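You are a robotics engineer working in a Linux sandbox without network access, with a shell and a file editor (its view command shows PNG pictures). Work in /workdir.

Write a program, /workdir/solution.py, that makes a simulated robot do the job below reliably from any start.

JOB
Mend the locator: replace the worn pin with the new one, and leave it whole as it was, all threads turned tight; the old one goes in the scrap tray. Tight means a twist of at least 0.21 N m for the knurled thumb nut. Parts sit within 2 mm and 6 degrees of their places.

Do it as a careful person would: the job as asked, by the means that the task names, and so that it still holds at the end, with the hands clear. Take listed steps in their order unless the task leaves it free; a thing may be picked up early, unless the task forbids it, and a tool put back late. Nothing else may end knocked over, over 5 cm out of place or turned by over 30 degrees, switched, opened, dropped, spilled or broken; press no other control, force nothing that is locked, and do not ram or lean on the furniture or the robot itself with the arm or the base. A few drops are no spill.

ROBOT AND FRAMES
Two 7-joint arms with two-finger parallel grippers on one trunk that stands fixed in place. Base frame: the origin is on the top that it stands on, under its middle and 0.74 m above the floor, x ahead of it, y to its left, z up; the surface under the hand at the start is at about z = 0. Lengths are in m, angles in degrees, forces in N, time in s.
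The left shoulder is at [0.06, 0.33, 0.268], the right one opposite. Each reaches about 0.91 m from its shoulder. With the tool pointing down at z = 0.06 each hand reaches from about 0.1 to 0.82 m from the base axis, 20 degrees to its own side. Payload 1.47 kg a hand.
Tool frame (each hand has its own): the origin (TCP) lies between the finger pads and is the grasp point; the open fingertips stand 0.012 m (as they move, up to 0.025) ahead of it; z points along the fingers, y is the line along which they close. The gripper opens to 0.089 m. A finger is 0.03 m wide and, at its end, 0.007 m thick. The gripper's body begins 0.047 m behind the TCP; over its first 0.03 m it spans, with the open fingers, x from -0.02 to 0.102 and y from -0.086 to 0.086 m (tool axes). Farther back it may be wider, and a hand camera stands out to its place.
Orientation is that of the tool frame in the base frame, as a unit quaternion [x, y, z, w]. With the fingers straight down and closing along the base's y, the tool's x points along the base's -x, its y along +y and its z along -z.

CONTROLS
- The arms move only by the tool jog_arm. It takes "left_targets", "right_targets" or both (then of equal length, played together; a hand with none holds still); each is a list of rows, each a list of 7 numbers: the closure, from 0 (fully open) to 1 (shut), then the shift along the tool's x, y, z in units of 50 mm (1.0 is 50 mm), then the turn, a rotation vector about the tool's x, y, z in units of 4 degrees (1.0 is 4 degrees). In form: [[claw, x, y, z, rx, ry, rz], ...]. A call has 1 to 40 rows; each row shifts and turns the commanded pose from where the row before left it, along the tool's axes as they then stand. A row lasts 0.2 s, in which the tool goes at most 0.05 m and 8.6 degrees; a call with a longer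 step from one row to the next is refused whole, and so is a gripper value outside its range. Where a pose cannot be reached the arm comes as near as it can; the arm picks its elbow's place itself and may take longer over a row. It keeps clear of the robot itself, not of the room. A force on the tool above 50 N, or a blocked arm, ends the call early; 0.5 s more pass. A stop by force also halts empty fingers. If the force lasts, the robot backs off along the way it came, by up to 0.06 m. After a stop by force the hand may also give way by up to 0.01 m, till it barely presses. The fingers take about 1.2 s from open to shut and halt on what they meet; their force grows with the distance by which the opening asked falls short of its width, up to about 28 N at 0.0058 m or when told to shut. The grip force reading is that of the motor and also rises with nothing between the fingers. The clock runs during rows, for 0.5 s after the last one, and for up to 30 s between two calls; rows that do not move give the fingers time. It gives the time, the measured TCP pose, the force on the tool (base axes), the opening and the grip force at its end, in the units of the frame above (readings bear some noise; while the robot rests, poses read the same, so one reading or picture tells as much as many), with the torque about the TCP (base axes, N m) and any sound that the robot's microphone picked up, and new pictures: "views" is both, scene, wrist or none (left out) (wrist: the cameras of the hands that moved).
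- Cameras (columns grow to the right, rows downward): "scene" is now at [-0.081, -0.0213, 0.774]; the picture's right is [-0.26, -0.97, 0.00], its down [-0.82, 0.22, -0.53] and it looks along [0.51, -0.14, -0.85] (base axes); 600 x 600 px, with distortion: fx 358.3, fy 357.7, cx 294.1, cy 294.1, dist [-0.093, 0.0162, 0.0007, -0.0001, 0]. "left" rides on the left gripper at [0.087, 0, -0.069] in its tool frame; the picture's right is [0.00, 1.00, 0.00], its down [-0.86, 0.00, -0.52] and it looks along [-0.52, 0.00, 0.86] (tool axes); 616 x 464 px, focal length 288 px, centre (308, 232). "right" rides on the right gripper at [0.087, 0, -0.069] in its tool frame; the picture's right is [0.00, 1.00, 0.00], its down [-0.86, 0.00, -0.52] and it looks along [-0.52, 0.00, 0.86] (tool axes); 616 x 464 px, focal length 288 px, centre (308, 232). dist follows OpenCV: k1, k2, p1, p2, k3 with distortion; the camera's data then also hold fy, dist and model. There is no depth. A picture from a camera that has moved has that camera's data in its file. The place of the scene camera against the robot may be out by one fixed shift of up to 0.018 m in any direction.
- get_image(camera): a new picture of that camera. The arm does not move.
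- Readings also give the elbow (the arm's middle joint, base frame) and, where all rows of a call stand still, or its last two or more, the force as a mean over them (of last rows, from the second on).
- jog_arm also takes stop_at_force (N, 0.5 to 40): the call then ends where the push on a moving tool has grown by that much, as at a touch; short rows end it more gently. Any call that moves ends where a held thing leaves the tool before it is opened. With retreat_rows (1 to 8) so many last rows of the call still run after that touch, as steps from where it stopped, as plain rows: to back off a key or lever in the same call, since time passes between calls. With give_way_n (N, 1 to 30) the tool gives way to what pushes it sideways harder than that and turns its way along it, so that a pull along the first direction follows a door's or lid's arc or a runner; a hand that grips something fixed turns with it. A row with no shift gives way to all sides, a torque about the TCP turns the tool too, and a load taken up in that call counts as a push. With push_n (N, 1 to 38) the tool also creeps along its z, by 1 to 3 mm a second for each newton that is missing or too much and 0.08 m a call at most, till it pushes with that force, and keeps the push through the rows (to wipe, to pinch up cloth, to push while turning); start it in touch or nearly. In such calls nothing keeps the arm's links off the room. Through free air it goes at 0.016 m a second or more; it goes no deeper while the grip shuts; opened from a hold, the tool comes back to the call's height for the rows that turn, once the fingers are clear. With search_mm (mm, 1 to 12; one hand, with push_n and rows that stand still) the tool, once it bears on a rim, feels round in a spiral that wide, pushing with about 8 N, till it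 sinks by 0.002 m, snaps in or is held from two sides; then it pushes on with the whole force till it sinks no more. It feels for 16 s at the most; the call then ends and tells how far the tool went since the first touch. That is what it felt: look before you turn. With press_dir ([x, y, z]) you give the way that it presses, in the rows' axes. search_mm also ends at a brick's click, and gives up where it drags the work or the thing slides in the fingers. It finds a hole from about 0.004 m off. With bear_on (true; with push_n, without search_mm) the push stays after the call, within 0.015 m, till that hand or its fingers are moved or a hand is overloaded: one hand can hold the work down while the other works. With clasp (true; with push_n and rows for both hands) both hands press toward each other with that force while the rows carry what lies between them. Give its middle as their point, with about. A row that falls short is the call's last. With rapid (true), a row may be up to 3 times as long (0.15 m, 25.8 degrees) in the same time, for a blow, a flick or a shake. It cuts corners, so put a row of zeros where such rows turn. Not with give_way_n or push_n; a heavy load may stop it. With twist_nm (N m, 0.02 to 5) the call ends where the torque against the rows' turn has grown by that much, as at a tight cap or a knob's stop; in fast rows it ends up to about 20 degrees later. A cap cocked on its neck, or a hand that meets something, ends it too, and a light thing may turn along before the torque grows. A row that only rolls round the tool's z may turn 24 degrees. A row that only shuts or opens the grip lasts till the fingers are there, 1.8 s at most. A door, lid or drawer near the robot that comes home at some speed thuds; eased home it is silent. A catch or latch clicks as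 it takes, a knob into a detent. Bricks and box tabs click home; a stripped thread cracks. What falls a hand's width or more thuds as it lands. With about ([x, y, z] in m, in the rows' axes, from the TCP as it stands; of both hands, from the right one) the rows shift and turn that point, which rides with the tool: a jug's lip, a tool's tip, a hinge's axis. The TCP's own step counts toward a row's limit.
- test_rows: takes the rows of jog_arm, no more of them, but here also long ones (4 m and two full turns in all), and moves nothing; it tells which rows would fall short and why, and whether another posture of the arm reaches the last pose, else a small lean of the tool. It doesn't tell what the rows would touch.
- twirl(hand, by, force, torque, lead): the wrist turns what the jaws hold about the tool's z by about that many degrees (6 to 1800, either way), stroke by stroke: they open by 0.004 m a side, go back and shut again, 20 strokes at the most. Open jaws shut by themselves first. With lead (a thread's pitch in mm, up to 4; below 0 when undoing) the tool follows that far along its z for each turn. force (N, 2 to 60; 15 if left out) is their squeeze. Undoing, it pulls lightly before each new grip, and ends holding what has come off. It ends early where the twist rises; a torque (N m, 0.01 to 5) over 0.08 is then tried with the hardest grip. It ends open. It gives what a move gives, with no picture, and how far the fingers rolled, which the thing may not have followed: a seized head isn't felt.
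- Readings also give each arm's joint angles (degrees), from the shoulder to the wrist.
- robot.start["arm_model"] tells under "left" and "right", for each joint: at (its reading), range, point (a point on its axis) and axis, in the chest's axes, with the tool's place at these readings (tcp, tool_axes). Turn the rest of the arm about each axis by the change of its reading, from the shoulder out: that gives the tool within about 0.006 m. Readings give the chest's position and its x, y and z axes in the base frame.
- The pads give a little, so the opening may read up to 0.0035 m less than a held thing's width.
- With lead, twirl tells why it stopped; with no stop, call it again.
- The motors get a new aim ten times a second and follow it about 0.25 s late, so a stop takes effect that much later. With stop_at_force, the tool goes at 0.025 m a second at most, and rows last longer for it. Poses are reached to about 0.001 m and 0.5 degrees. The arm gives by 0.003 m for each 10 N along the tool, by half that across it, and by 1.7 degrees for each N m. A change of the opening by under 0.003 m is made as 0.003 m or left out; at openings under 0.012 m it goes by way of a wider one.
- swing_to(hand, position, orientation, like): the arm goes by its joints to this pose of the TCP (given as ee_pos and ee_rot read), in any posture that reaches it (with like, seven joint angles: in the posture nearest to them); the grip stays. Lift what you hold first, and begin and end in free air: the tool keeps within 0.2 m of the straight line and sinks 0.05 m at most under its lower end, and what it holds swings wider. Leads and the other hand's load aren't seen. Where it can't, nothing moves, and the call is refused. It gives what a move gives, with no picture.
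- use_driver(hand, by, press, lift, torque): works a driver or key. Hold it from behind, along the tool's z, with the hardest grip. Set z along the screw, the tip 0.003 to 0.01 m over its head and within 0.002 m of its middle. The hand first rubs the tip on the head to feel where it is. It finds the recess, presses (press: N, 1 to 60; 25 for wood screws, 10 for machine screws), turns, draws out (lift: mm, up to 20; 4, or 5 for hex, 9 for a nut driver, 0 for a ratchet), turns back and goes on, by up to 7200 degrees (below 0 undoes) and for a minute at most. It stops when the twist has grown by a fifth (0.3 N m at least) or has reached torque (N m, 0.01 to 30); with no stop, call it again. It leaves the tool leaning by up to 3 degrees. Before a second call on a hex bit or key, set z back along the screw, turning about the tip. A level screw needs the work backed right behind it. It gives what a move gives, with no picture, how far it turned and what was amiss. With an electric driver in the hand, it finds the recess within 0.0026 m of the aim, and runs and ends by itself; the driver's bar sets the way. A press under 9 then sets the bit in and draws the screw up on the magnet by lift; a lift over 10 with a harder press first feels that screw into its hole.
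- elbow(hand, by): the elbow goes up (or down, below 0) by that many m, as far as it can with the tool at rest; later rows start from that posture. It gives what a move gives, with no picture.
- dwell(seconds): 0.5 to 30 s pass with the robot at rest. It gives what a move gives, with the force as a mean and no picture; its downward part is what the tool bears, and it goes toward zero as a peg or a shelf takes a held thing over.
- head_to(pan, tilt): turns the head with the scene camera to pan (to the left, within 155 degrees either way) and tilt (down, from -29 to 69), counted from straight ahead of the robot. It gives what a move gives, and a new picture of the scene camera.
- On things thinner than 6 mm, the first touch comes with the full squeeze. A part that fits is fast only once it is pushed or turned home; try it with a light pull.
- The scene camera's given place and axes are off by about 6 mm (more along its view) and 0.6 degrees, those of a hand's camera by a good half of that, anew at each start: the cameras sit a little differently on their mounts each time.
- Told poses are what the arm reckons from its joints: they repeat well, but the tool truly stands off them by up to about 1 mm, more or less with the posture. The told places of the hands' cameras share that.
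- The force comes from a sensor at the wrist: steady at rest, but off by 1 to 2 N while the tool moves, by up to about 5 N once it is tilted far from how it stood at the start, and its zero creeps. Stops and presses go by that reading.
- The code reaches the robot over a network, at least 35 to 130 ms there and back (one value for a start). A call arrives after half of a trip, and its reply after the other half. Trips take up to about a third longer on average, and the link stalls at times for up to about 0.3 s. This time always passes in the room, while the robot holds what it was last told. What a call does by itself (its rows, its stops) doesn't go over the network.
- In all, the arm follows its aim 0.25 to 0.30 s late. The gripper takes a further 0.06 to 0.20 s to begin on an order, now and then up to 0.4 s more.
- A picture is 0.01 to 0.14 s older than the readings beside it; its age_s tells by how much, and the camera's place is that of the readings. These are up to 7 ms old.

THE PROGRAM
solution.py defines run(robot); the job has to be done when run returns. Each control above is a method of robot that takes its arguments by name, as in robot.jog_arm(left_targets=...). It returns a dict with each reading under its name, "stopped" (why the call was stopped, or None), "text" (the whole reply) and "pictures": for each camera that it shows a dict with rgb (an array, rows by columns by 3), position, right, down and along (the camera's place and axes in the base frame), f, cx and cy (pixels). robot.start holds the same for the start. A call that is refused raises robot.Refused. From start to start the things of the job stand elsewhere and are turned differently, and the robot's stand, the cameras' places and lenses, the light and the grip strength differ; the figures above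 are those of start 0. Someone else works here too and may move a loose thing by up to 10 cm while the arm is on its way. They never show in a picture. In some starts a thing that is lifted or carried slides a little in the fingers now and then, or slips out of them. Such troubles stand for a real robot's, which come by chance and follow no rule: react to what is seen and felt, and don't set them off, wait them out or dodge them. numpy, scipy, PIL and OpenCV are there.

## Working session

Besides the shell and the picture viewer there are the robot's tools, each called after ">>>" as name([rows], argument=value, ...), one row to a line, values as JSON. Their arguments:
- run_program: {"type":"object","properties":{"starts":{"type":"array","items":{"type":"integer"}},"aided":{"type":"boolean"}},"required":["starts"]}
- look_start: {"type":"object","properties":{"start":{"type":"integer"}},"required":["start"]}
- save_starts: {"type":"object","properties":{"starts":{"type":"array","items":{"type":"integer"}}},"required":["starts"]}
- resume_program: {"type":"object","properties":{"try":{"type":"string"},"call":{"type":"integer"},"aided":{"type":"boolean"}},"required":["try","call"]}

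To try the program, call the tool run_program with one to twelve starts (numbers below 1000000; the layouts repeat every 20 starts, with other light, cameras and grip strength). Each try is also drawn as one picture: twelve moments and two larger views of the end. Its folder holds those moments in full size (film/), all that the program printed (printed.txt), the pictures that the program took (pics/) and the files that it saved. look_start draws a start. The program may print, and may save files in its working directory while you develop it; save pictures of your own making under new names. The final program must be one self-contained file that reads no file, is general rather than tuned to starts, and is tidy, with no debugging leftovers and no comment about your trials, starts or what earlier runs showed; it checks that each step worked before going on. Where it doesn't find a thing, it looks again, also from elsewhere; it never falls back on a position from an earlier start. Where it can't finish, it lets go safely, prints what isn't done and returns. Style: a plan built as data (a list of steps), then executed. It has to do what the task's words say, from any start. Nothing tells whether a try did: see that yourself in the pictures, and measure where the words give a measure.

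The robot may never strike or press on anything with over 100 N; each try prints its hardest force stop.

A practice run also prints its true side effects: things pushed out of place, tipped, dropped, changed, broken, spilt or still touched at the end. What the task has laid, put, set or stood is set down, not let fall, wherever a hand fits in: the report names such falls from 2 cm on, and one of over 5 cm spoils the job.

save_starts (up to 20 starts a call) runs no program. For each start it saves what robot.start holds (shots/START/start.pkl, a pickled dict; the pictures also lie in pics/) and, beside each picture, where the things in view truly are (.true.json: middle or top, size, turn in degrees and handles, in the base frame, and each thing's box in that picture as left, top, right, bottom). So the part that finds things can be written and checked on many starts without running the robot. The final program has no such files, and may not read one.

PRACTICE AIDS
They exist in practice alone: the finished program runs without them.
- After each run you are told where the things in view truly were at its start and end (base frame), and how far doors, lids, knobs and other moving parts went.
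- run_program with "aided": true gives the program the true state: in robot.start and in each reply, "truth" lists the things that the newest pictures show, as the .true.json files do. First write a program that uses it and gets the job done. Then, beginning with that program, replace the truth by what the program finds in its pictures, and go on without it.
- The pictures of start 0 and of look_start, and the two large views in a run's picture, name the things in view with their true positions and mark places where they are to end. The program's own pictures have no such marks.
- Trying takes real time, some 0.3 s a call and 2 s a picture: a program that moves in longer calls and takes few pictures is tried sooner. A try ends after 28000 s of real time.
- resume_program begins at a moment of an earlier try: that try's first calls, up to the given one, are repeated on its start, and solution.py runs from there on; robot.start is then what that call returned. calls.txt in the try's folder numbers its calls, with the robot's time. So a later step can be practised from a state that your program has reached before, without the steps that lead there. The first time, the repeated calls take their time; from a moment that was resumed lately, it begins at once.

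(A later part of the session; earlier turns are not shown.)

```bash
cd /workdir && cat dev/p1_vision.py dev/p2_hand.py
```

```text
# ---------------------------------------------------------------- seeing

Edges = namedtuple("Edges", "points normals found tried")
Match = namedtuple("Match", "score pose")


class Camera:
    """A hand's camera. `mount` corrects its told place: a turn and a shift in the camera's own axes."""

    def __init__(self):
        pitch = turn("y", -31.15)
        self.nominal = Pose(pitch @ turn("z", 90), np.array([0.0867, 0.0, -0.069]))
        self.mount = np.zeros(6)
        self.table = None

    @property
    def on_tool(self):
        turned = Rotation.from_rotvec(self.mount[:3], degrees=True).as_matrix()
        return compose(self.nominal, Pose(turned, self.mount[3:]))


def table_colour(rgb):
    """The mean colour of the commonest tint in a picture that shows mostly table."""
    pixels = rgb[::4, ::4].reshape(-1, 3)
    pixels = pixels[pixels[:, 1] > 0.6 * np.median(pixels[:, 1])]
    tint = np.log(pixels[:, [0, 2]] / pixels[:, [1]])
    greenest = np.argsort(tint.sum(axis=1))[:len(tint) // 3]
    near = np.linalg.norm(tint - np.median(tint[greenest], axis=0), axis=1) < 0.09
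    return np.median(pixels[near], axis=0)


def coloured(shape, pose):
    """The pieces of a shape that show its colour. A block lying flat mirrors the table in its sides."""
    if shape is not BLOCK or is_banked(pose):
        return shape.pieces
    corners, upward = shape.pieces[0], np.abs(pose.axes[2]).argmax()
    return [corners[np.argsort(corners[:, upward] * pose.axes[2, upward])[4:]]]


class View:
    """A picture from a hand, sorted into colours by their tint against the green table."""

    def __init__(self, camera, picture, tcp, opening):
        self.camera, self.focal = camera, picture["f"]
        self.centre = np.array([picture["cx"], picture["cy"]]) - 0.5
        axes = np.column_stack([picture["right"], picture["down"], picture["along"]])
        self.tool = Pose(Rotation.from_matrix(axes @ camera.nominal.axes.T).as_matrix(), tcp)
        self.rgb = picture["rgb"].astype(np.float32)
        smooth = cv2.GaussianBlur(self.rgb, (0, 0), 1.0) + 6
        if camera.table is None:
            camera.table = table_colour(smooth)
        red, green, blue = np.moveaxis(np.log(smooth / camera.table), -1, 0)
        red, blue = red - green, blue - green
        self.masks = {"green": (red + blue < 0.2) & (blue > -0.17) & (blue - red < 0.25) & (green > -1.2),
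                      "brass": (blue < -0.22) & (red > 0.12) & (red < 0.85),
                      "blue": blue - red > 0.33,
                      "red": (red > 0.95) & (blue > -0.35)}
        self.masks["dark"] = ~np.any(list(self.masks.values()), axis=0) & (red < 0.55) & (green < 0.05)
        self.masks["grey"] = self.masks["dark"] & (red + blue > 0.25)
        self.masks["red"] = ndimage.binary_fill_holes(self.masks["red"])
        self.hidden = self.silhouette(finger_pieces(opening), self.tool, 3)

    @property
    def eye(self):
        return compose(self.tool, self.camera.on_tool)

    def project(self, points):
        local = apply(invert(self.eye), points)
        return self.centre + self.focal * local[..., :2] / np.maximum(local[..., 2:], 0.005)

    def on_level(self, pixel, z):
        """The point at height z that is seen at this pixel; None if the ray hardly sinks."""
        eye = self.eye
        ray = eye.axes @ np.r_[(pixel - self.centre) / self.focal, 1]
        return eye.at + ray * (z - eye.at[2]) / ray[2] if ray[2] < -0.25 * np.linalg.norm(ray) else None

    def at(self, mask, pixels, outside=False):
        column, row = np.moveaxis(np.round(pixels).astype(int), -1, 0)
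        inside = (row >= 0) & (row < mask.shape[0]) & (column >= 0) & (column < mask.shape[1])
        return np.where(inside, mask[row.clip(0, mask.shape[0] - 1), column.clip(0, mask.shape[1] - 1)], outside)

    def silhouette(self, pieces, pose, margin=0):
        return draw([self.project(apply(pose, piece)) for piece in pieces], self.rgb.shape[:2], margin)

    def outline(self, shape, pose):
        """Points along the shape's outline, in its own frame, and their outward normals in the picture."""
        points, normals = [], []
        for piece in coloured(shape, pose):
            pixels = self.project(apply(pose, piece))
            hull = cv2.convexHull(pixels.astype(np.float32), returnPoints=False).ravel()
            sides = pixels[np.roll(hull, -1)] - pixels[hull]
            lengths = np.linalg.norm(sides, axis=1) + 1e-9
            stations = np.arange(1, lengths.sum(), max(2.5, lengths.sum() / 150))
            side = np.searchsorted(lengths.cumsum(), stations)
            share = (1 - (lengths.cumsum()[side] - stations) / lengths[side])[:, None]
            points.append(piece[hull[side]] * (1 - share) + piece[np.roll(hull, -1)[side]] * share)
            normals.append(sides[side, ::-1] * [1, -1] / lengths[side, None])
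        points, normals = np.concatenate(points), np.concatenate(normals)
        outer = ~self.at(self.silhouette(coloured(shape, pose), pose), self.project(apply(pose, points)) + 2 * normals)
        return points[outer], normals[outer]

    def edges(self, shape, pose, covers, reach):
        """For each visible point of the outline, the nearest place where the shape's colour ends."""
        hidden = self.hidden
        for other, its_pose in covers:
            hidden = hidden | self.silhouette(other.pieces, its_pose, 2)
        points, normals = self.outline(shape, pose)
        pixels = self.project(apply(pose, points))
        seen = ~self.at(hidden, pixels, True) & ~self.at(hidden, pixels + 2 * normals, True)
        points, normals, pixels = points[seen], normals[seen], pixels[seen]
        steps = np.arange(-reach - 2, reach + 2.1)
        across = pixels[:, None] + steps[:, None] * normals[:, None]
        own, clear = self.at(self.masks[shape.colour], across), ~self.at(hidden, across, True)
        ends = own[:, :-3] & own[:, 1:-2] & ~own[:, 2:-1] & ~own[:, 3:] & clear[:, 2:-1]
        offsets = np.where(ends, steps[1:-2] + 0.5, np.inf)
        offset = offsets[np.arange(len(offsets)), np.abs(offsets).argmin(axis=1)]
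        met = np.isfinite(offset)
        points, normals, found = points[met], normals[met], pixels[met] + offset[met, None] * normals[met]
        for _ in range(2):
            across = found[:, None] + np.linspace(-2.5, 2.5, 11)[:, None] * normals[:, None]
            profile = np.stack([ndimage.map_coordinates(self.rgb[..., k], across.T[::-1], order=1, mode="nearest").T
                                for k in range(3)], axis=-1)
            inner, outer = profile[:, :2].mean(axis=1), profile[:, -2:].mean(axis=1)
            contrast = np.sum((inner - outer) ** 2, axis=1, keepdims=True) + 1e-6
            share = np.einsum("nkc,nc->nk", profile - outer[:, None], inner - outer) / contrast
            found = found + np.clip(5.5 * (share.mean(axis=1) - 0.5), -1, 1)[:, None] * normals
        return Edges(points, normals, found, int(seen.sum()))

    def share_of(self, colour, shape, pose):
        """The share of this colour where the shape would be seen."""
        body = self.silhouette(coloured(shape, pose), pose) & ~self.hidden
        return self.masks[colour][body].sum() / max(body.sum(), 1)

    def brightness(self, pieces, pose):
        return np.median(np.r_[1, self.rgb[self.silhouette(pieces, pose) & ~self.hidden, 1] + 1])

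    def overlap(self, shape, pose):
        """From 0 to 1: how well the shape's colour fills the shape there, and no more than that."""
        pieces = coloured(shape, pose)
        rim = self.silhouette(pieces, pose, 6) & ~self.silhouette(pieces, pose) & ~self.hidden
        spill = self.masks[shape.colour][rim].sum() / max(rim.sum(), 1)
        return self.share_of(shape.colour, shape, pose) * (1 - spill / 2)

    def spot(self, shape, rests, near=None):
        """Rough matches of the shape to the patches of its colour, best first. A rest is a pose whose place is open."""
        own = self.masks[shape.colour] & ~self.hidden
        own = cv2.morphologyEx(own.astype(np.uint8), cv2.MORPH_OPEN, np.ones((3, 3), np.uint8))
        count, _, stats, middles = cv2.connectedComponentsWithStats(own)
        pad, corners, matches = 250, np.concatenate(shape.pieces), []
        votes = np.pad(np.where(self.hidden, 0, own * 2.0 - 1), pad).astype(np.float32)
        for k, rest in product(np.argsort(-stats[1:, 4])[:25] + 1, rests):
            middle = apply(rest, corners).mean(axis=0)
            point = self.on_level(middles[k], middle[2])
            if point is None or near is not None and np.linalg.norm((point - near)[:2]) > 0.1:
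                continue
            pose = Pose(rest.axes, rest.at + point - middle)
            hulls = [self.project(apply(pose, piece)) for piece in coloured(shape, pose)]
            origin = np.floor(np.concatenate(hulls).min(axis=0)).astype(int) - 6
            size = np.ceil(np.concatenate(hulls).max(axis=0)).astype(int) + 6 - origin
            slack = int(max(size.max() * 0.4, stats[k, 2:4].max() * 0.5))
            low, high = np.maximum(origin + pad - slack, 0), origin + pad + size + slack
            window = votes[low[1]:high[1], low[0]:high[0]]
            if size.max() > 450 or window.shape[0] < size[1] or window.shape[1] < size[0]:
                continue
            body = draw([hull - origin for hull in hulls], size[::-1])
            if not 0.15 * body.sum() < stats[k, 4] < 8 * body.sum():
                continue
            rim = draw([hull - origin for hull in hulls], size[::-1], 5) & ~draw([h - origin for h in hulls], size[::-1], 1)
            pattern = (body / body.sum() - 0.6 * rim / rim.sum()).astype(np.float32) / 1.6
            _, score, _, best = cv2.minMaxLoc(cv2.matchTemplate(window, pattern, cv2.TM_CCORR))
            moved = self.on_level(middles[k] + low + best - pad - origin, middle[2])
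            if moved is not None:
                matches.append(Match(score, Pose(rest.axes, rest.at + moved - middle)))
        return sorted(matches, key=lambda match: -match.score)


def draw(hulls, size, margin=0):
    mask = np.zeros(tuple(size), np.uint8)
    for pixels in hulls:
        cv2.fillConvexPoly(mask, cv2.convexHull((np.clip(pixels, -4000, 4000) * 16).astype(np.int32)), 1, shift=4)
    return cv2.dilate(mask, cv2.getStructuringElement(cv2.MORPH_ELLIPSE, (2 * margin + 1,) * 2)) > 0


def fit(scene, spread, reaches=(10, 5, 3, 2)):
    """Fits parameters, expected at 0 +- spread, so that outlines meet the edges in the pictures.

    scene(parameters) lists (view, shape, pose, covers). Gives the parameters and the share of outline that fits.
    """
    spread = np.array(spread, float)

    def misses(scaled, edges):
        return [np.sum(edge.normals * (view.project(apply(pose, edge.points)) - edge.found), axis=1)
                for (view, _, pose, _), edge in zip(scene(scaled * spread), edges)]

    scaled = np.zeros(len(spread))
    for reach in reaches:
        edges = [view.edges(*seen, reach) for view, *seen in scene(scaled * spread)]
        weights = np.concatenate([np.full(len(edge.found), np.sqrt(20 / max(edge.tried, 60))) for edge in edges])

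        def cost(trial):
            miss = np.concatenate(misses(trial, edges))
            return np.r_[trial, weights * miss / np.sqrt(1 + (3 * miss / reach) ** 2) ** 0.75]

        scaled = least_squares(cost, scaled, max_nfev=15, jac=lambda trial: approx_fprime(trial, cost, 1e-4)).x
    fitting = np.abs(np.concatenate(misses(scaled, edges))) < 1.2
    return scaled * spread, fitting.sum() / max(sum(edge.tried for edge in edges), 20)


def nudged(pose, change, pivot=(0, 0, 0)):
    """The pose shifted by change[:3] and turned by change[3:] about a point of its own, in the outer axes."""
    axes = Rotation.from_rotvec(change[3:], degrees=True).as_matrix() @ pose.axes
    return Pose(axes, apply(pose, pivot) + change[:3] - axes @ pivot)


def assembled(view, locator):
    """The scene of the whole locator, for fit."""
    pin, block = (WORN_PIN, compose(locator, PIN_SEAT)), (BLOCK, compose(locator, BLOCK_SEAT))
    nuts = [(NUT, compose(locator, seat)) for seat in NUT_SEATS]
    return [(view, *nut, [pin]) for nut in nuts] + [(view, PLATE, compose(locator, PLATE_SEAT), [pin, block] + nuts)]


def calibrate(views, rough):
    """Fits the locator's pose and the camera's mount together to one hand's views of it."""
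    def scene(change):
        views[0].camera.mount = change[3:]
        return [seen for view in views for seen in assembled(view, slid(rough, change))]

    change, share = fit(scene, [0.01, 0.01, 3] + [0.5] * 3 + [0.003] * 3, (24, 12, 6, 3, 2))
    scene(change)
    return Match(share, slid(rough, change))


def slid(pose, change):
    """The pose shifted by change[:2] on its level and turned by change[2] about the vertical."""
    return Pose(turn("z", change[2]) @ pose.axes, pose.at + [change[0], change[1], 0])


def laid(part, pose, level):
    """The pose in which a part comes to rest on a level when it is let go in this one."""
    lean = lean_of(pose)
    wanted = min({*part.leans, 180}, key=lambda rest: abs(rest - lean))
    about = np.cross(UP, pose.axes[:, 2]) + [1e-9, 0, 0]
    pose = nudged(pose, np.r_[0, 0, 0, about / np.linalg.norm(about) * (wanted - lean)], part.hold)
    return Pose(pose.axes, pose.at + UP * (level - apply(pose, part.corners)[:, 2].min()))


def held_pose(view, part, fresh=False):
    """Where a held part lies in the tool frame, and the share of its outline that bears this out.

    A part that has just been gripped is still at its height, but may have been pushed aside. Later it slides down.
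    """
    down = -view.tool.axes[2] * [1, 0, 1]
    aside = np.cross(down, [0, 1, 0])
    slides = [nudged(part.grip, np.r_[down * slide, 0, 0, 0]) for slide in np.arange(-0.004, 0.03, 0.002)]
    start = part.grip if fresh else max(slides, key=lambda grip: view.overlap(part.shape, compose(view.tool, grip)))

    def moved(change):
        return nudged(start, np.r_[down * change[0] + aside * change[1], 0, change[2], 0], part.hold)

    spread = [0.004, 0.001, 1.5] if part.is_bar else [0.0002, 0.001, 0.3] if fresh else [0.004, 0.0002, 0.5]
    change, share = fit(lambda change: [(view, part.shape, compose(view.tool, moved(change)), [])], spread)
    return moved(change), share


def seated_rise(view, part, seat, others):
    """How far a part stands over its seat, and the share of its outline that bears this out."""
    shape = Shape(part.shape.colour, PIN_PIECES[:1]) if part.is_pin else part.shape
    covers = [(other, pose) for other, pose in others if pose.at[2] > seat.at[2] or other.pieces is PIN_PIECES]
    change, share = fit(lambda change: [(view, shape, nudged(seat, [*change, 0, 0, 0]), covers)],
                        [0.0004, 0.0004, 0.005], (8, 4, 2))
    return change[2], share


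def overlap_in(views, part, pose):
    return np.mean([view.overlap(part.shape, pose) for view in views])


def is_wrong_way_up(views, pose):
    """Whether the views belie this pose of the block: its bright boss shows only if it is on top."""
    if is_banked(pose) or abs(pose.axes[2, 2]) < 0.5:
        return False
    boss = drum((0.0155, 0.022 if pose.axes[2, 2] > 0 else 0))
    contrasts = [view.brightness([boss], pose) / view.brightness(coloured(BLOCK, pose), pose) for view in views]
    return (max(contrasts) > 1.6) != (pose.axes[2, 2] > 0)


def fitted(views, part, rough, levels, free):
    """The pose near a rough one that best explains several views; it only slides on its level unless it is free."""
    middle = part.corners.mean(axis=0)
    change, share = fit(lambda change: [(view, part.shape, nudged(rough, change, middle), []) for view in views],
                        [0.005, 0.005, 0.005, 8, 8, 8] if free else [0.005, 0.005, 1e-7, 1e-4, 1e-4, 8], (12, 6, 3, 2))
    pose = nudged(rough, change, middle)
    if overlap_in(views, part, pose) < 0.6 or part.shape is BLOCK and is_wrong_way_up(views, pose):
        return Match(0, None)
    rest = laid(part, pose, min(levels, key=lambda level: abs(level - apply(pose, part.corners)[:, 2].min())))
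    at_rest = np.abs(apply(rest, part.corners) - apply(pose, part.corners)).max() < 0.006
    return Match(share - 0.1 * free, rest if at_rest else pose)


def measure(views, part, point, levels, is_vacant):
    """The best match of a part near a point to several views: at rest on one of the levels, or else propped up."""
    best = Match(0, None)
    for slants in (part.flat, part.propped):
        rests = [rest for level in levels for rest in part.rests(level, slants)]
        roughs = [pose for view in views for score, pose in view.spot(part.shape, rests, point)[:150]
                  if score > 0.3 and is_vacant(pose)]
        roughs.sort(key=lambda rough: -overlap_in(views, part, rough))
        for rough, free in product(roughs[:5], (False, True)):
            match = fitted(views, part, rough, levels, free)
            if match.score > best.score and is_vacant(match.pose):
                best = match
            if best.score > 0.85:
                return best
    return best


# ---------------------------------------------------------------- hands

FULL_OPENING = 0.0888
EASY_POSTURE = [15, -50, -28, 128, -22, 97, -72]
Stance = namedtuple("Stance", "at roll tilt")


def pose_of(stance):
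    return Pose(attitude(stance.roll, stance.tilt), np.asarray(stance.at, float))


def raised(stance, by):
    return stance._replace(at=stance.at + by * UP)


def fingertip(opening):
    """How far the fingertips stand ahead of the TCP."""
    return np.interp(opening, [0.0, 0.022, 0.036, 0.049, 0.062, 0.089],
                     [0.0246, 0.0254, 0.0246, 0.0232, 0.0208, 0.0122])


def finger_pieces(opening):
    """The two fingers and their links, as pieces of eight corners in the tool frame."""
    tip, inner = fingertip(opening), opening / 2
    blade = [(x, inner + y, tip + z) for x in (-0.015, 0.015)
             for y, z in ((0, 0), (0.007, 0), (0, -0.05), (0.012, -0.05))]
    link = [(x, y, z) for x in (-0.02, 0.02) for y, z in
            ((inner + 0.002, tip - 0.045), (inner + 0.028, tip - 0.045), (0.02, -0.07), (inner + 0.04, -0.07))]
    return [np.array(piece) * [1, side, 1] for piece in (blade, link) for side in (1, -1)]


GRIPPER_BODY = np.concatenate([filled(piece, 0.012) for piece in (
    box(0.054, 0.186, -0.09, -0.045), box(0.09, 0.08, -0.12, -0.043) + [0.063, 0, 0], box(0.1, 0.12, -0.25, -0.078))])


def gripper_cloud(*openings):
    fingers = [filled(piece, 0.006) for opening in openings for piece in finger_pieces(opening)]
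    return np.concatenate(fingers + [GRIPPER_BODY])


class Hand:
    """One arm with its gripper and camera. `aim` is the pose that the arm was last told to hold."""

    def __init__(self, robot, name):
        self.robot, self.name, self.reply = robot, name, robot.start
        self.side = 1 if name == "right" else -1
        self.shoulder = np.array(robot.start["arm_model"][name]["point"][0][:2])
        self.camera, self.locator, self.part, self.parked = Camera(), None, None, False
        self.closure = max(0.0, 1 - self.opening / FULL_OPENING)
        self.roll = self.roll_at(self.pose.at, self.reading("joint angles")[6])
        self.adopt_pose()

    def reading(self, what):
        return np.array(self.reply[f"{self.name}_{what}"])

    @property
    def pose(self):
        return Pose(Rotation.from_quat(self.reading("ee_rot")).as_matrix(), self.reading("ee_pos"))

    @property
    def stance(self):
        return Stance(self.aim.at, self.roll, self.tilt)

    @property
    def opening(self):
        return float(self.reading("grip_width"))

    @property
    def is_wound_up(self):
        return np.abs(self.reading("joint angles")[:3]).max() > 130

    def adopt_pose(self):
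        self.aim = self.pose
        self.roll += wrap(90 - heading(self.aim.axes[:, 1]) - self.roll)
        self.tilt = np.degrees(np.arctan2(self.aim.axes[2, 0], -self.aim.axes[2, 2]))

    def reach(self, point):
        return np.linalg.norm(np.asarray(point)[..., :2] - self.shoulder, axis=-1)

    def roll_at(self, point, wrist):
        """The roll at which the last joint reads about `wrist` with the tool over this point."""
        return self.side * (wrist + 180) - heading(point[:2] - self.shoulder)

    def rolls_like(self, roll, point, period):
        """The rolls that equal this one within the period and that the wrist can take, easiest first."""
        middle, easy = self.roll_at(point, 0), self.roll_at(point, -70)
        rolls = np.arange(middle - 155 + (roll - middle + 155) % period, middle + 155, period)
        return sorted(rolls, key=lambda candidate: abs(candidate - easy))

    def rows(self, stances, step, swing):
        """Rows from the aim through the stances, each of at most `step` and `swing`."""
        rows, last, start = [], self.aim, np.hstack(self.stance)
        for end in map(np.hstack, stances):
            span = end - start
            count = int(np.ceil(max(np.linalg.norm(span[:3]) / step, np.linalg.norm(span[3:]) / swing, 0.5)))
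            for state in np.linspace(start, end, count + 1)[1:]:
                pose = Pose(attitude(*state[3:]), state[:3])
                change = compose(invert(last), pose)
                twist = Rotation.from_matrix(change.axes).as_rotvec(degrees=True)
                rows.append([float(v) for v in (self.closure, *change.at / 0.05, *twist / 4)])
                last = pose
            start = end
        return rows

    def can_follow(self, stances):
        try:
            reply = self.robot.test_rows(**{f"{self.name}_targets": self.rows(stances, 0.15, 45)})
        except self.robot.Refused:
            return False
        return "every row is in reach" in reply["text"]

    def jog(self, rows, **options):
        """Plays rows; tells why they were stopped, if they were."""
        for k in range(0, len(rows), 40):
            self.reply = self.robot.jog_arm(**{f"{self.name}_targets": rows[k:k + 40]}, **options)
            if self.reply["stopped"]:
                self.adopt_pose()
                if "left the tool" in self.reply["stopped"]:
                    raise Trouble(f"the {self.name} hand lost what it held")
                return self.reply["stopped"]
        return None

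    def follow(self, stances, step, **options):
        stopped = self.jog(self.rows(stances, step, 7.5), **options)
        if not stopped:
            self.aim, self.roll, self.tilt = pose_of(stances[-1]), stances[-1].roll, stances[-1].tilt
        return stopped

    def glide(self, *stances, step=0.036, within=0.012):
        """A move through free air."""
        stopped = self.follow(stances, step)
        if stopped:
            raise Trouble(f"the {self.name} arm was stopped ({stopped})")
        if np.linalg.norm(self.pose.at - self.aim.at) > within:
            self.adopt_pose()
            raise Trouble(f"the {self.name} arm fell short of its aim")

    def unwind(self):
        """Goes back to an easy posture of the arm, ending with the tool where it is."""
        self.reply = self.robot.swing_to(hand=self.name, position=self.aim.at.tolist(), like=EASY_POSTURE,
                                         orientation=Rotation.from_matrix(self.aim.axes).as_quat().tolist())
        self.adopt_pose()

    def settle(self, stance, within=0.0005):
        """Comes down to a stance in small steps, correcting on the way what the arm's friction leaves over."""
        rise = float(np.clip(self.aim.at[2] - stance.at[2], 0, 0.006))
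        for _ in range(5):
            self.glide(raised(stance, rise), step=0.02)
            lean = Rotation.from_matrix(self.aim.axes.T @ self.pose.axes).as_rotvec(degrees=True)
            miss = self.pose.at - self.aim.at
            good = np.abs(miss).max() <= within and np.abs(lean).max() <= 800 * within
            if good and rise == 0:
                break
            if not good:
                self.aim = compose(self.aim, Pose(Rotation.from_rotvec(0.7 * lean, degrees=True).as_matrix(),
                                                  0.7 * miss @ self.aim.axes))
            rise = 0 if good else max(rise - 0.003, 0)
        else:
            self.glide(stance)

    def feel(self, rise, force, step=0.004):
        """Moves slowly straight up or down; True if it met something on the way."""
        return bool(self.follow([raised(self.stance, rise)], step, stop_at_force=force))

    def grope(self):
        """Pushes lightly down, feeling round in a spiral, until the held thing has found its way and bears again."""
        self.jog([[self.closure, 0, 0, 0, 0, 0, 0]] * 2, push_n=4, search_mm=4, press_dir=(-self.aim.axes[2]).tolist())
        self.adopt_pose()

    def drag(self, shift):
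        """Presses the fingertips down on what they touch, draws it along and lifts off."""
        stances = [self.stance] * 3 + [self.stance._replace(at=self.aim.at + shift)]
        self.follow(stances, 0.004, push_n=10, press_dir=(-self.aim.axes[2]).tolist())
        self.follow([raised(self.stance, 0.04)], 0.01)
        self.adopt_pose()

    def twist(self, degrees, sink=0.0, **options):
        """Rolls about the tool's own axis while sinking along it; tells why it was stopped, if it was."""
        count = max(1, int(np.ceil(abs(degrees) / 22)))
        row = [float(v) for v in (self.closure, 0, 0, sink / count / 0.05, 0, 0, degrees / count / 4)]
        roll, self.roll = self.roll, self.roll + degrees / 2
        stopped = self.jog([row] * count, **options)
        if not stopped:
            self.aim, self.roll = compose(self.aim, placed(0, 0, sink, degrees)), roll + degrees
        return stopped

    def open_to(self, opening):
        closure = float(np.clip(1 - opening / FULL_OPENING, 0, 1))
        if closure != self.closure:
            self.closure = closure
            self.jog([[closure, 0, 0, 0, 0, 0, 0]])

    def look(self):
        picture = self.robot.get_image(camera=self.name)["pictures"][self.name]
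        return View(self.camera, picture, self.pose.at, self.opening)
```

```bash
cd /workdir && cat dev/p3_chart.py dev/p5_plan.py
```

```text
# ---------------------------------------------------------------- the chart of the bench

class Chart:
    """Heights over the bench. Space counts as free where a picture has shown the table through it."""

    CORNER, CELL, SIZE = np.array([-0.15, -0.75]), 0.005, (200, 300)
    LEVELS = np.arange(0, 0.27, 0.02)

    def __init__(self):
        self.cells = self.CORNER + (np.moveaxis(np.indices(self.SIZE), 0, -1) + 0.5) * self.CELL
        coarse = self.cells[::2, ::2] + self.CELL / 2
        self.voxels = np.stack([np.dstack([coarse, np.full(coarse.shape[:2], z)]) for z in self.LEVELS])
        self.clear()

    def clear(self):
        self.unseen = np.ones(self.voxels.shape[:3], bool)

    def carve(self, view):
        table = cv2.morphologyEx(view.masks["green"].astype(np.uint8), cv2.MORPH_CLOSE, np.ones((3, 3), np.uint8))
        table = cv2.erode(table, cv2.getStructuringElement(cv2.MORPH_ELLIPSE, (13, 13))) > 0
        self.unseen[self.unseen] = ~view.at(table, view.project(self.voxels[self.unseen]))

    def beside_table(self):
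        """The cells behind the table's near edge and beyond its sides."""
        beside = np.zeros(self.SIZE, bool)
        rows, columns = np.nonzero(~self.unseen[0])
        if len(rows):
            beside[:2 * rows.min() + 4] = beside[:, :2 * columns.min() + 6] = beside[:, 2 * columns.max() - 4:] = True
        return beside

    def is_on_table(self, point):
        """Whether the table has been seen on all sides of a point."""
        offsets = (self.voxels[0][~self.unseen[0]] - point)[:, :2]
        offsets = offsets[np.linalg.norm(offsets, axis=1) < 0.15]
        return len(offsets) > 0 and offsets.min(axis=0).max() < 0.01 and offsets.max(axis=0).min() > -0.01

    def carved_heights(self):
        """How high unseen space reaches. Only what could stand on the table counts; beside it is a low ledge."""
        heights, solid = np.where(self.unseen[0], 0.02, 0.0), self.unseen[0] & ~self.beside_table()[::2, ::2]
        for z, unseen in zip(self.LEVELS, self.unseen):
            solid = unseen & ndimage.binary_dilation(solid)
            heights[solid] = z + 0.02
        return np.kron(heights, np.ones((2, 2)))

    def footprint(self, points, margin=0.0):
        return draw([(points[:, 1::-1] - self.CORNER[::-1]) / self.CELL - 0.5], self.SIZE, round(margin / self.CELL))

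    def lookup(self, heights, points):
        index = np.clip(((points[..., :2] - self.CORNER) / self.CELL).astype(int), 0, np.array(self.SIZE) - 1)
        return heights[index[..., 0], index[..., 1]]

    def headroom(self, heights, cloud, stance):
        """The least height of the tool's points over what is under them."""
        points = apply(pose_of(stance), cloud)
        return np.min(points[:, 2] - self.lookup(heights, points))


# ---------------------------------------------------------------- the plan

Step = namedtuple("Step", "aim skill arguments")

PLAN = [
    Step("find the locator, the new pin and the scrap tray", Job.survey, ()),
    Step("take off the first nut", Job.take_off, ("first nut",)),
    Step("take off the second nut", Job.take_off, ("second nut",)),
    Step("take off the rest block", Job.take_off, ("rest block",)),
    Step("take off the keeper plate", Job.take_off, ("keeper plate",)),
    Step("lay the worn pin in the scrap tray", Job.scrap, ("worn pin",)),
    Step("fit the new pin", Job.put_on, ("new pin",)),
    Step("fit the keeper plate", Job.put_on, ("keeper plate",)),
    Step("fit the rest block", Job.put_on, ("rest block",)),
    Step("screw on the first nut", Job.screw_on, ("first nut",)),
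    Step("screw on the second nut", Job.screw_on, ("second nut",)),
    Step("make sure that the first nut is still tight", Job.screw_on, ("first nut",)),
    Step("make sure that the worn pin still lies in the tray", Job.scrap, ("worn pin",)),
    Step("take the hands clear", Job.withdraw, ()),
]
GIVE_UP = Step("let go safely", Job.give_up, ())
ATTEMPTS = 8


def carry_out(job, step):
    """Does a step, trying again after trouble, now and then with a fresh grasp; False if it could not be done."""
    for attempt in range(ATTEMPTS):
        try:
            if attempt:
                job.recover()
            if attempt % 3 == 2:
                job.empty_hands()
            step.skill(job, *step.arguments)
            return True
        except (Trouble, job.robot.Refused) as trouble:
            print(f"{step.aim}: {trouble}")
    return False


def run(robot):
    job = Job(robot)
    for number, step in enumerate(PLAN):
        if not carry_out(job, step):
            carry_out(job, GIVE_UP)
            print("Not done: " + "; ".join(left.aim for left in PLAN[number:]))
            return
    print("The locator is mended.")
```

```bash
cd /workdir && sed -n 1,380p dev/p4_job.py
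```

```text
# ---------------------------------------------------------------- the job

SURVEY_STATIONS = [(0.46, 0.36, 180), (0.46, 0.04, 180), (0.30, 0.02, 0), (0.30, 0.36, 0)]   # x, y outward, roll
STUDY_STATIONS = [(0.03, 0, 0.27, -130, 0), (0, 0, 0.205, -130, 0), (0, 0.03, 0.21, -40, 0),   # x, y, z, wrist, tilt
                  (0.04, -0.04, 0.25, -40, 20), (0, 0, 0.205, 50, 0), (0.02, 0.03, 0.23, 110, 0)]
GRASP_TILTS = (0, 15, -15, 30, -30, -45, 45, 60)
TABLE_TILTS = (-33, 63)
VIEW_RANGE = (0.22, 0.5)
STROKE, STROKE_Z, STROKE_OPENING = 280, 0.1655, 0.035
TIGHT, FIRM = 0.21, 0.33

Grasp = namedtuple("Grasp", "hand stance opening")


class Job:
    """What is known about the bench, and the skills that the plan is made of."""

    def __init__(self, robot):
        self.robot, self.hands = robot, [Hand(robot, "right"), Hand(robot, "left")]
        self.chart = Chart()
        self.locator = self.tray = self.holder = None
        self.tightened = set()
        self.parts = new_parts()

    # ------------------------------------------------------------ getting about

    def heights(self, without=None):
        """The chart, with the things whose places are known drawn in."""
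        heights = self.chart.carved_heights()
        resting = [part for part in self.parts.values() if part.pose and not part.hand and not part.lost]
        fixed = [(pieces, pose) for pieces, pose in
                 ((FIXTURE, self.locator), ([HOLDER], self.holder), (TRAY.pieces, self.tray)) if pose]
        for pieces, pose in fixed:
            heights[self.chart.footprint(apply(pose, pieces[0]), 0.025)] = 0
        for part in resting:
            heights[self.chart.footprint(apply(part.pose, part.corners), 0.015)] = 0
        loose = [(part.shape.pieces, part.pose) for part in resting if part is not without]
        for pieces, pose in fixed + [(ROBOT, placed(0, 0, 0))] + loose:
            for piece in pieces:
                points = apply(pose, piece)
                heights = np.maximum(heights, self.chart.footprint(points) * points[:, 2].max())
            if pose is self.tray:
                heights[self.chart.footprint(apply(pose, TRAY_INSIDE))] = TRAY_FLOOR
        return heights

    def cloud(self, hand):
        """Points of the gripper and of what it holds, in the tool frame."""
        points = gripper_cloud(hand.opening)
        if hand.part:
            points = np.r_[points, apply(hand.part.grip, hand.part.body)]
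        return points

    def route(self, hand, goal):
        """Stances that lead to the goal: up, across over whatever stands between, and down."""
        heights, cloud = ndimage.maximum_filter(self.heights(), 5), self.cloud(hand)
        start, end = np.hstack(hand.stance), np.hstack(goal)
        count = int(max(np.linalg.norm((end - start)[:2]) / 0.035, np.linalg.norm((end - start)[3:]) / 15)) + 2
        stances = [Stance(state[:3], *state[3:]) for state in np.linspace(start, end, count)]
        levels = np.array([stance.at[2] for stance in stances])
        need = levels + [0.015 - self.chart.headroom(heights, cloud, stance) for stance in stances]
        need = np.maximum(ndimage.maximum_filter1d(need, 3), levels)
        need = np.minimum(np.maximum.accumulate(need), np.maximum.accumulate(need[::-1])[::-1]).clip(0, 0.42)
        return [stance._replace(at=at_height(stance.at, z)) for stance, z in zip(stances, need)] + [goal]

    def can_get_to(self, hand, goal):
        """Whether the arm reaches the goal from above; a hand at work is first taken out of the way."""
        if hand.reach(goal.at) > 0.78:
            return False
        self.make_way(hand)
        route = self.route(hand, goal)
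        return hand.can_follow(route[:-2:max(1, len(route) // 8)] + route[-2:])

    def travel(self, hand, goal, within=0.012):
        self.make_way(hand)
        hand.parked = False
        hand.glide(*self.route(hand, goal), within=within)

    def hands_for(self, point):
        """The hands, that one first which is best placed to work at a point; the one already at work is preferred."""
        return sorted(self.hands, key=lambda hand: abs(hand.reach(point) - 0.42) + 0.15 * hand.parked)

    def make_way(self, hand):
        for other in self.hands:
            if other is not hand or hand.is_wound_up and not hand.part:
                self.park(other)

    def park(self, hand):
        if not hand.parked:
            spot = np.array([0.28, -0.48 * hand.side, 0.36])
            hand.glide(*self.route(hand, Stance(spot, hand.roll_at(spot, -100), 0)), within=0.05)
            hand.parked = True
            if hand.is_wound_up:
                hand.unwind()

    def above(self, hand, stance, gap=0.018):
        """The stance, raised until the tool is that far over everything under it."""
        headroom = self.chart.headroom(ndimage.maximum_filter(self.heights(), 5), self.cloud(hand), stance)
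        return raised(stance, max(gap - headroom, 0))

    # ------------------------------------------------------------ finding things

    def look(self, hand):
        view = hand.look()
        self.chart.carve(view)
        return view

    def scan(self, hand):
        """Views of the bench from high up, on this hand's side."""
        for x, y, roll in SURVEY_STATIONS:
            self.travel(hand, Stance(np.array([x, -y * hand.side, 0.38]), roll * hand.side, 0), within=0.05)
            yield self.look(hand)

    def survey(self):
        """Finds the locator and the tray, and lets each hand measure the locator for itself."""
        self.locator = None
        views = [view for hand in self.hands for view in self.scan(hand)]
        rests = [placed(0, 0, 0, yaw) for yaw in range(0, 180, 10)]
        matches = sorted((match for view in views for match in view.spot(NUT_PAIR, rests)), key=lambda m: -m.score)
        if not matches or matches[0].score < 0.6:
            raise Trouble("the locator was not found")
        self.note_locator(matches[0].pose)
        for hand in self.hands[::-1]:
            views += self.study(hand)
        self.chart.clear()
        for view in views:
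            self.chart.carve(view)
        self.note_locator(self.hands[0].locator)
        if not self.spot_tray(views):
            raise Trouble("the scrap tray was not found")
        self.note_new_pin(views)

    def note_locator(self, pose):
        self.locator = pose
        for part in self.parts.values():
            if part.seated:
                part.pose = compose(pose, part.seat)

    def study(self, hand):
        """Looks at the locator from several sides, to measure both it and how the camera sits."""
        views = []
        for x, y, z, wrist, tilt in STUDY_STATIONS:
            roll = hand.roll_at(self.locator.at, wrist)
            self.travel(hand, Stance(at_height(self.locator.at, z) + attitude(roll) @ [x, y, 0], roll, tilt))
            views.append(self.look(hand))
        share, hand.locator = calibrate(views, self.locator)
        if share < 0.65:
            raise Trouble(f"the {hand.name} camera does not see the locator clearly")
        return views

    def spot_tray(self, views):
        """Finds the tray in whichever view shows it best; False if none does."""
        rests = [placed(0, 0, 0, yaw) for yaw in range(0, 180, 15)]
        matches = [(match, view) for view in views for match in view.spot(TRAY, rests)[:1] if match.score > 0.3]
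        return any(self.confirm_tray(view, match.pose) for match, view in sorted(matches, key=lambda m: -m[0].score))

    def confirm_tray(self, view, rough):
        change, share = fit(lambda change: [(view, TRAY, slid(rough, change), [])], [0.02, 0.02, 10], (24, 12, 6, 4))
        if share > 0.5:
            self.tray = slid(rough, change)
        return share > 0.5

    def find_tray(self, hand):
        """Measures the tray anew from where the hand is; looks round for it if it is no longer there."""
        view = self.look(hand)
        if not (self.confirm_tray(view, self.tray) or self.spot_tray([view])
                or any(self.spot_tray([view]) for view in self.scan(hand))):
            raise Trouble("the scrap tray was not found")
        return view

    def note_new_pin(self, views):
        """The new pin stands in its holder where most views agree on it."""
        pin, rest = self.parts["new pin"], placed(0, 0, HOLDER_FLOOR)
        head = Shape("brass", PIN_PIECES[:2])
        matches = [match for view in views for match in view.spot(head, [rest])[:2] if match.score > 0.5]
        agreement = [sum(other.score for other in matches if np.linalg.norm(other.pose.at - match.pose.at) < 0.008)
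                     for match in matches]
        pin.lost = not matches or max(agreement) < 2
        pin.pose = placed(*self.locator.at) if pin.lost else matches[int(np.argmax(agreement))].pose
        self.holder = None if pin.lost else placed(*pin.pose.at[:2], 0)

    def confirm(self, view, part):
        """Measures a part anew near where it is thought to rest; False if it is not there."""
        start, is_round = part.pose, not part.is_bar and abs(part.pose.axes[2, 2]) > 0.8

        def moved(change):
            return nudged(slid(start, change), [0, 0, change[3], 0, 0, 0])

        change, share = fit(lambda change: [(view, part.shape, moved(change), [])],
                            [0.005, 0.005, 0.01 if is_round else 5, 0.001 if part.is_bar else 0.0003], (12, 6, 3, 2))
        if share < part.clarity or view.overlap(part.shape, moved(change)) < 0.6:
            return False
        part.pose = slid(start, change)
        return True

    def sightings(self, views, part):
        """Places at which the part may lie in these views, best first."""
        heights, found = self.heights(without=part), []
        rests = list(part.rests(0.0, part.flat)) + ([placed(0, 0, HOLDER_FLOOR)] if part.shape is NEW_PIN else [])
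        for score, pose in sorted((m for view in views for m in view.spot(part.shape, rests)), key=lambda m: -m.score):
            middle = apply(pose, part.corners).mean(axis=0)
            if (score > 0.35 and all(np.linalg.norm(middle - other) > 0.025 for _, other in found)
                    and self.chart.lookup(heights, middle) < 0.1 and self.chart.is_on_table(middle)
                    and self.is_vacant(part, pose)):
                found.append((score + overlap_in(views, part, pose), middle))
        return [middle for _, middle in sorted(found, key=lambda pair: -pair[0])]

    def views_round(self, point, height, wrists):
        """Views of a place from several sides. The hand stays clear of the robot's trunk and of the back wall."""
        over, views = np.array([np.clip(point[0], *VIEW_RANGE), point[1], point[2] + height]), []
        for hand in self.hands_for(over):
            for wrist in sorted(wrists, key=lambda wrist: abs(hand.roll_at(over, wrist) - hand.roll)):
                stance = self.above(hand, Stance(over, hand.roll_at(over, wrist), 0))
                if self.can_get_to(hand, stance):
                    self.travel(hand, stance)
                    views.append(self.look(hand))
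            if len(views) > 1:
                break
        return views

    def likely_places(self, part):
        """Where to look for a part: round the place where it was last, then all over the bench."""
        last, top = apply(part.pose, part.hold), at_height(self.locator.at, POST_TOP)
        if np.linalg.norm((last - top)[:2]) < 0.1 and last[2] > POST_TOP:
            yield top
        yield from self.sightings(self.views_round(at_height(last, 0), 0.27, (-110, 30)), part)[:2]
        yield from (at_height(last, 0), top)
        for hand in self.hands:
            yield from self.sightings(list(self.scan(hand)), part)[:3]
        yield self.tray.at

    def search(self, part):
        """Looks for a part until it is found and measured."""
        part.lost, part.seated, tried = True, False, []
        for point in self.likely_places(part):
            if all(np.linalg.norm(point - other) > 0.04 for other in tried):
                tried.append(point)
                if self.examine(part, point):
                    return
        raise Trouble(f"the {part.name} was not found")

    def examine(self, part, point):
        """Looks closely at a place; True if the part is near it, in whichever pose."""
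        views = self.views_round(point, 0.12, (-125, -10, 105))
        if np.linalg.norm(point - self.tray.at) < 0.15:
            self.spot_tray(views)
        share, pose = measure(views, part, point, self.levels_at(point, part), lambda at: self.is_vacant(part, at))
        if len(views) < 2 or share < part.clarity:
            return False
        end_for_end = part.is_bar and pose.axes[:, 0] @ part.pose.axes[:, 0] < 0 and abs(pose.axes[2, 2]) > 0.99
        part.pose, part.lost = slid(pose, [0, 0, 180 * end_for_end]), False
        ends = apply(compose(invert(compose(self.locator, part.seat)), pose), [[0, 0, 0], [0, 0, 0.02]])
        part.seated = not part.is_nut and np.abs(ends - [[0, 0, 0], [0, 0, 0.02]]).max() < 0.002
        if part.shape is NEW_PIN and lean_of(pose) < 10 and abs(pose.at[2] - HOLDER_FLOOR) < 0.002:
            self.holder = placed(*pose.at[:2], 0)
        return True

    def is_vacant(self, part, pose):
        """False if the part's twin, the other nut, is known to be at this place."""
        return all(np.linalg.norm(apply(other.pose, other.hold) - apply(pose, part.hold)) > 0.02
                   for other in self.parts.values()
                   if other is not part and other.shape is part.shape and not other.hand and not other.lost)

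    def levels_at(self, point, part):
        """The heights of what a part at this place may rest on."""
        heights = self.heights(without=part)
        levels = {0.0, *heights[np.linalg.norm(self.chart.cells - point[:2], axis=-1) < 0.03].round(3)}
        if point[2] >= POST_TOP:
            levels |= {part.seat.at[2], STUD_TOP}
        if part.shape is NEW_PIN:
            levels.add(HOLDER_FLOOR)
        return sorted(level for level in levels if level <= STUD_TOP)

    # ------------------------------------------------------------ taking and leaving

    def resting_tilts(self, part, grip):
        """The tilts in which a part so gripped can be left: (quarter turns from how it is wanted, tilt).

        The worn pin is wanted lying; it is laid down at a slope, foot first.
        """
        up = grip.axes[:, 2]
        upright = np.degrees(np.arctan2(up[0], -up[2]))
        turns = ((0, 70), (0, -70), (1, 0)) if part.shape is WORN_PIN else ((0, 0), (1, 90), (1, -90), (2, 180))
        least = -50 if part.shape is NEW_PIN else -22 if part.shape is WORN_PIN else TABLE_TILTS[0]
        tilts = [(lack, wrap(upright + by)) for lack, by in turns]
        return sorted((pair for pair in tilts if least <= pair[1] <= TABLE_TILTS[1]), key=lambda p: (p[0], abs(p[1])))

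    def grasps(self, part, pose):
        """The ways to take a part that lies in this pose without touching anything else, best first."""
        heights, options, tip = self.heights(without=part), [], fingertip(part.width)
        widened = ndimage.maximum_filter(heights, 5)
        clouds = {gap: gripper_cloud(part.width, part.width + gap) for gap in (0.02, 0.009)}
        square = 90 - heading(pose.axes[:, 1]) if part.is_bar else -heading(pose.axes[:, 2])
        is_round = not part.is_bar and abs(pose.axes[2, 2]) > 0.8
        period = 15 if is_round or part.is_nut else 180
        shifts = (0,) if not part.is_bar or part.seated else () if is_banked(pose) else (0, 0.028, -0.028)
        for hand, tilt, shift in product(self.hands, GRASP_TILTS, shifts):
            hold = apply(pose, part.hold + [shift, 0, 0])
            for order, roll in enumerate(hand.rolls_like(0 if is_round else square, hold, period)):
                stance = Stance(hold - (tip - part.depth) * attitude(roll, tilt)[:, 2], roll, tilt)
                shorts = {gap: max(0.0019 - self.chart.headroom(heights, clouds[gap], stance), 0) for gap in clouds}
                gap = min(shorts, key=shorts.get)
                stance = raised(stance, shorts[gap])
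                drop = part.depth * np.cos(np.radians(tilt)) + 0.015 * abs(np.sin(np.radians(tilt))) - shorts[gap]
                endings = self.resting_tilts(part, compose(invert(pose_of(stance)), pose))
                if drop < 0.003 or not endings or hand.reach(hold) > 0.76:
                    continue
                if any(name == hand.name and abs(r - roll) < 40 and t == tilt for name, r, t in part.bad_grasps):
                    continue
                cost = (200 * endings[0][0] + max(abs(endings[0][1]), abs(tilt)) + 3000 * (shorts[gap] + abs(shift))
                        + order * period / 30 + 15 * (part.is_bar and self.is_back_to_front(part, hand, roll))
                        + 10 * (self.chart.headroom(widened, GRIPPER_BODY, stance) < 0.005) + 20 * (gap < 0.02)
                        + 20 * (hand.side < 0) + 400 * max(abs(hand.reach(hold) - 0.44) - 0.16, 0)
                        + 30 * (not is_round) * abs(wrap(roll - square, 180)))
                options.append((cost, Grasp(hand, stance, part.width + gap)))
        return [grasp for _, grasp in sorted(options, key=lambda option: option[0])]

    def is_back_to_front(self, part, hand, roll):
        """Whether a bar so taken needs the more awkward roll to go on the locator the way round that it was."""
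        easy = hand.rolls_like(-heading(self.locator.axes[:, 0]), self.locator.at, 180)[0]
        return abs(wrap(roll + heading(part.pose.axes[:, 0]) - heading(self.locator.axes[:, 0]) - easy)) > 90

    def approach(self, part):
        """Brings an open hand over the part; gives the hand and the stance in which to take it."""
        for _ in range(4):
            if part.lost:
                self.search(part)
            grasps = (grasp for grasp in self.grasps(part, part.pose)[:25] if self.can_get_to(grasp.hand, grasp.stance))
            hand, stance, opening = next(grasps, Grasp(None, None, None))
            if not hand:
                self.draw_out(part)
                continue
            hand.open_to(opening)
            self.travel(hand, self.above(hand, stance))
            before = part.pose
            if part.seated:
                part.pose = compose(hand.locator, part.seat)
            elif not self.confirm(self.look(hand), part):
                part.lost = True
                continue
            change = compose(part.pose, invert(before))
            return hand, Stance(apply(change, stance.at), stance.roll - heading(change.axes[:, 0]), stance.tilt)
        raise Trouble(f"the {part.name} is not where it seemed to be")

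    def freeing_shifts(self, part):
        """Short shifts that bring a part to where it can be taken, or that tip a bar off its edge."""
        heights, body = self.heights(without=part), apply(part.pose, part.body)
        if part.is_bar and is_banked(part.pose):
            yield from (length * turn("z", heading(part.pose.axes[:, 2]))[:, 0] for length in (-0.045, 0.045))
        for length, bearing in product((0.02, 0.04, 0.07), range(0, 360, 30)):
            shift = length * turn("z", bearing)[:, 0]
            clashes = [np.sum(self.chart.lookup(heights, body + share * shift) > body[:, 2] + 0.005)
                       for share in np.linspace(0, 1, 5)]
            if max(clashes) == clashes[0] and self.grasps(part, slid(part.pose, shift)):
                yield shift

    def drags(self, part):
        """Hands, stances and shifts with which shut fingertips on a part can free it and touch nothing else."""
        heights, cloud = self.heights(without=part), gripper_cloud(0)
        middle = apply(part.pose, part.body.mean(axis=0))
        for shift in self.freeing_shifts(part):
            for tilt, hand in product((0, -25, 25, 45), self.hands_for(middle)):
                for roll in hand.rolls_like(0, middle, 30):
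                    tool = cloud @ attitude(roll, tilt).T
                    tip = tool[tool[:, 2] < tool[:, 2].min() + 0.001].mean(axis=0)
                    stroke = [Stance(middle - tip + share * shift, roll, tilt) for share in np.linspace(0, 1, 5)]
                    if min(self.chart.headroom(heights, cloud, stance) for stance in stroke) > 0:
                        yield hand, stroke[0], shift

    def draw_out(self, part):
        """Drags a part that cannot be taken where and as it lies. It has to be looked for afterwards."""
        is_lying = part.pose.at[2] < 0.06 and not (part.is_pin and lean_of(part.pose) < 10)
        drags = (drag for drag in islice(self.drags(part), 25 * is_lying) if self.can_get_to(*drag[:2]))
        hand, stance, shift = next(drags, (None, None, None))
        if hand:
            hand.open_to(0)
            self.travel(hand, self.above(hand, stance))
            if hand.feel(stance.at[2] - hand.aim.at[2] - 0.003, 3):
                hand.drag(shift)
```

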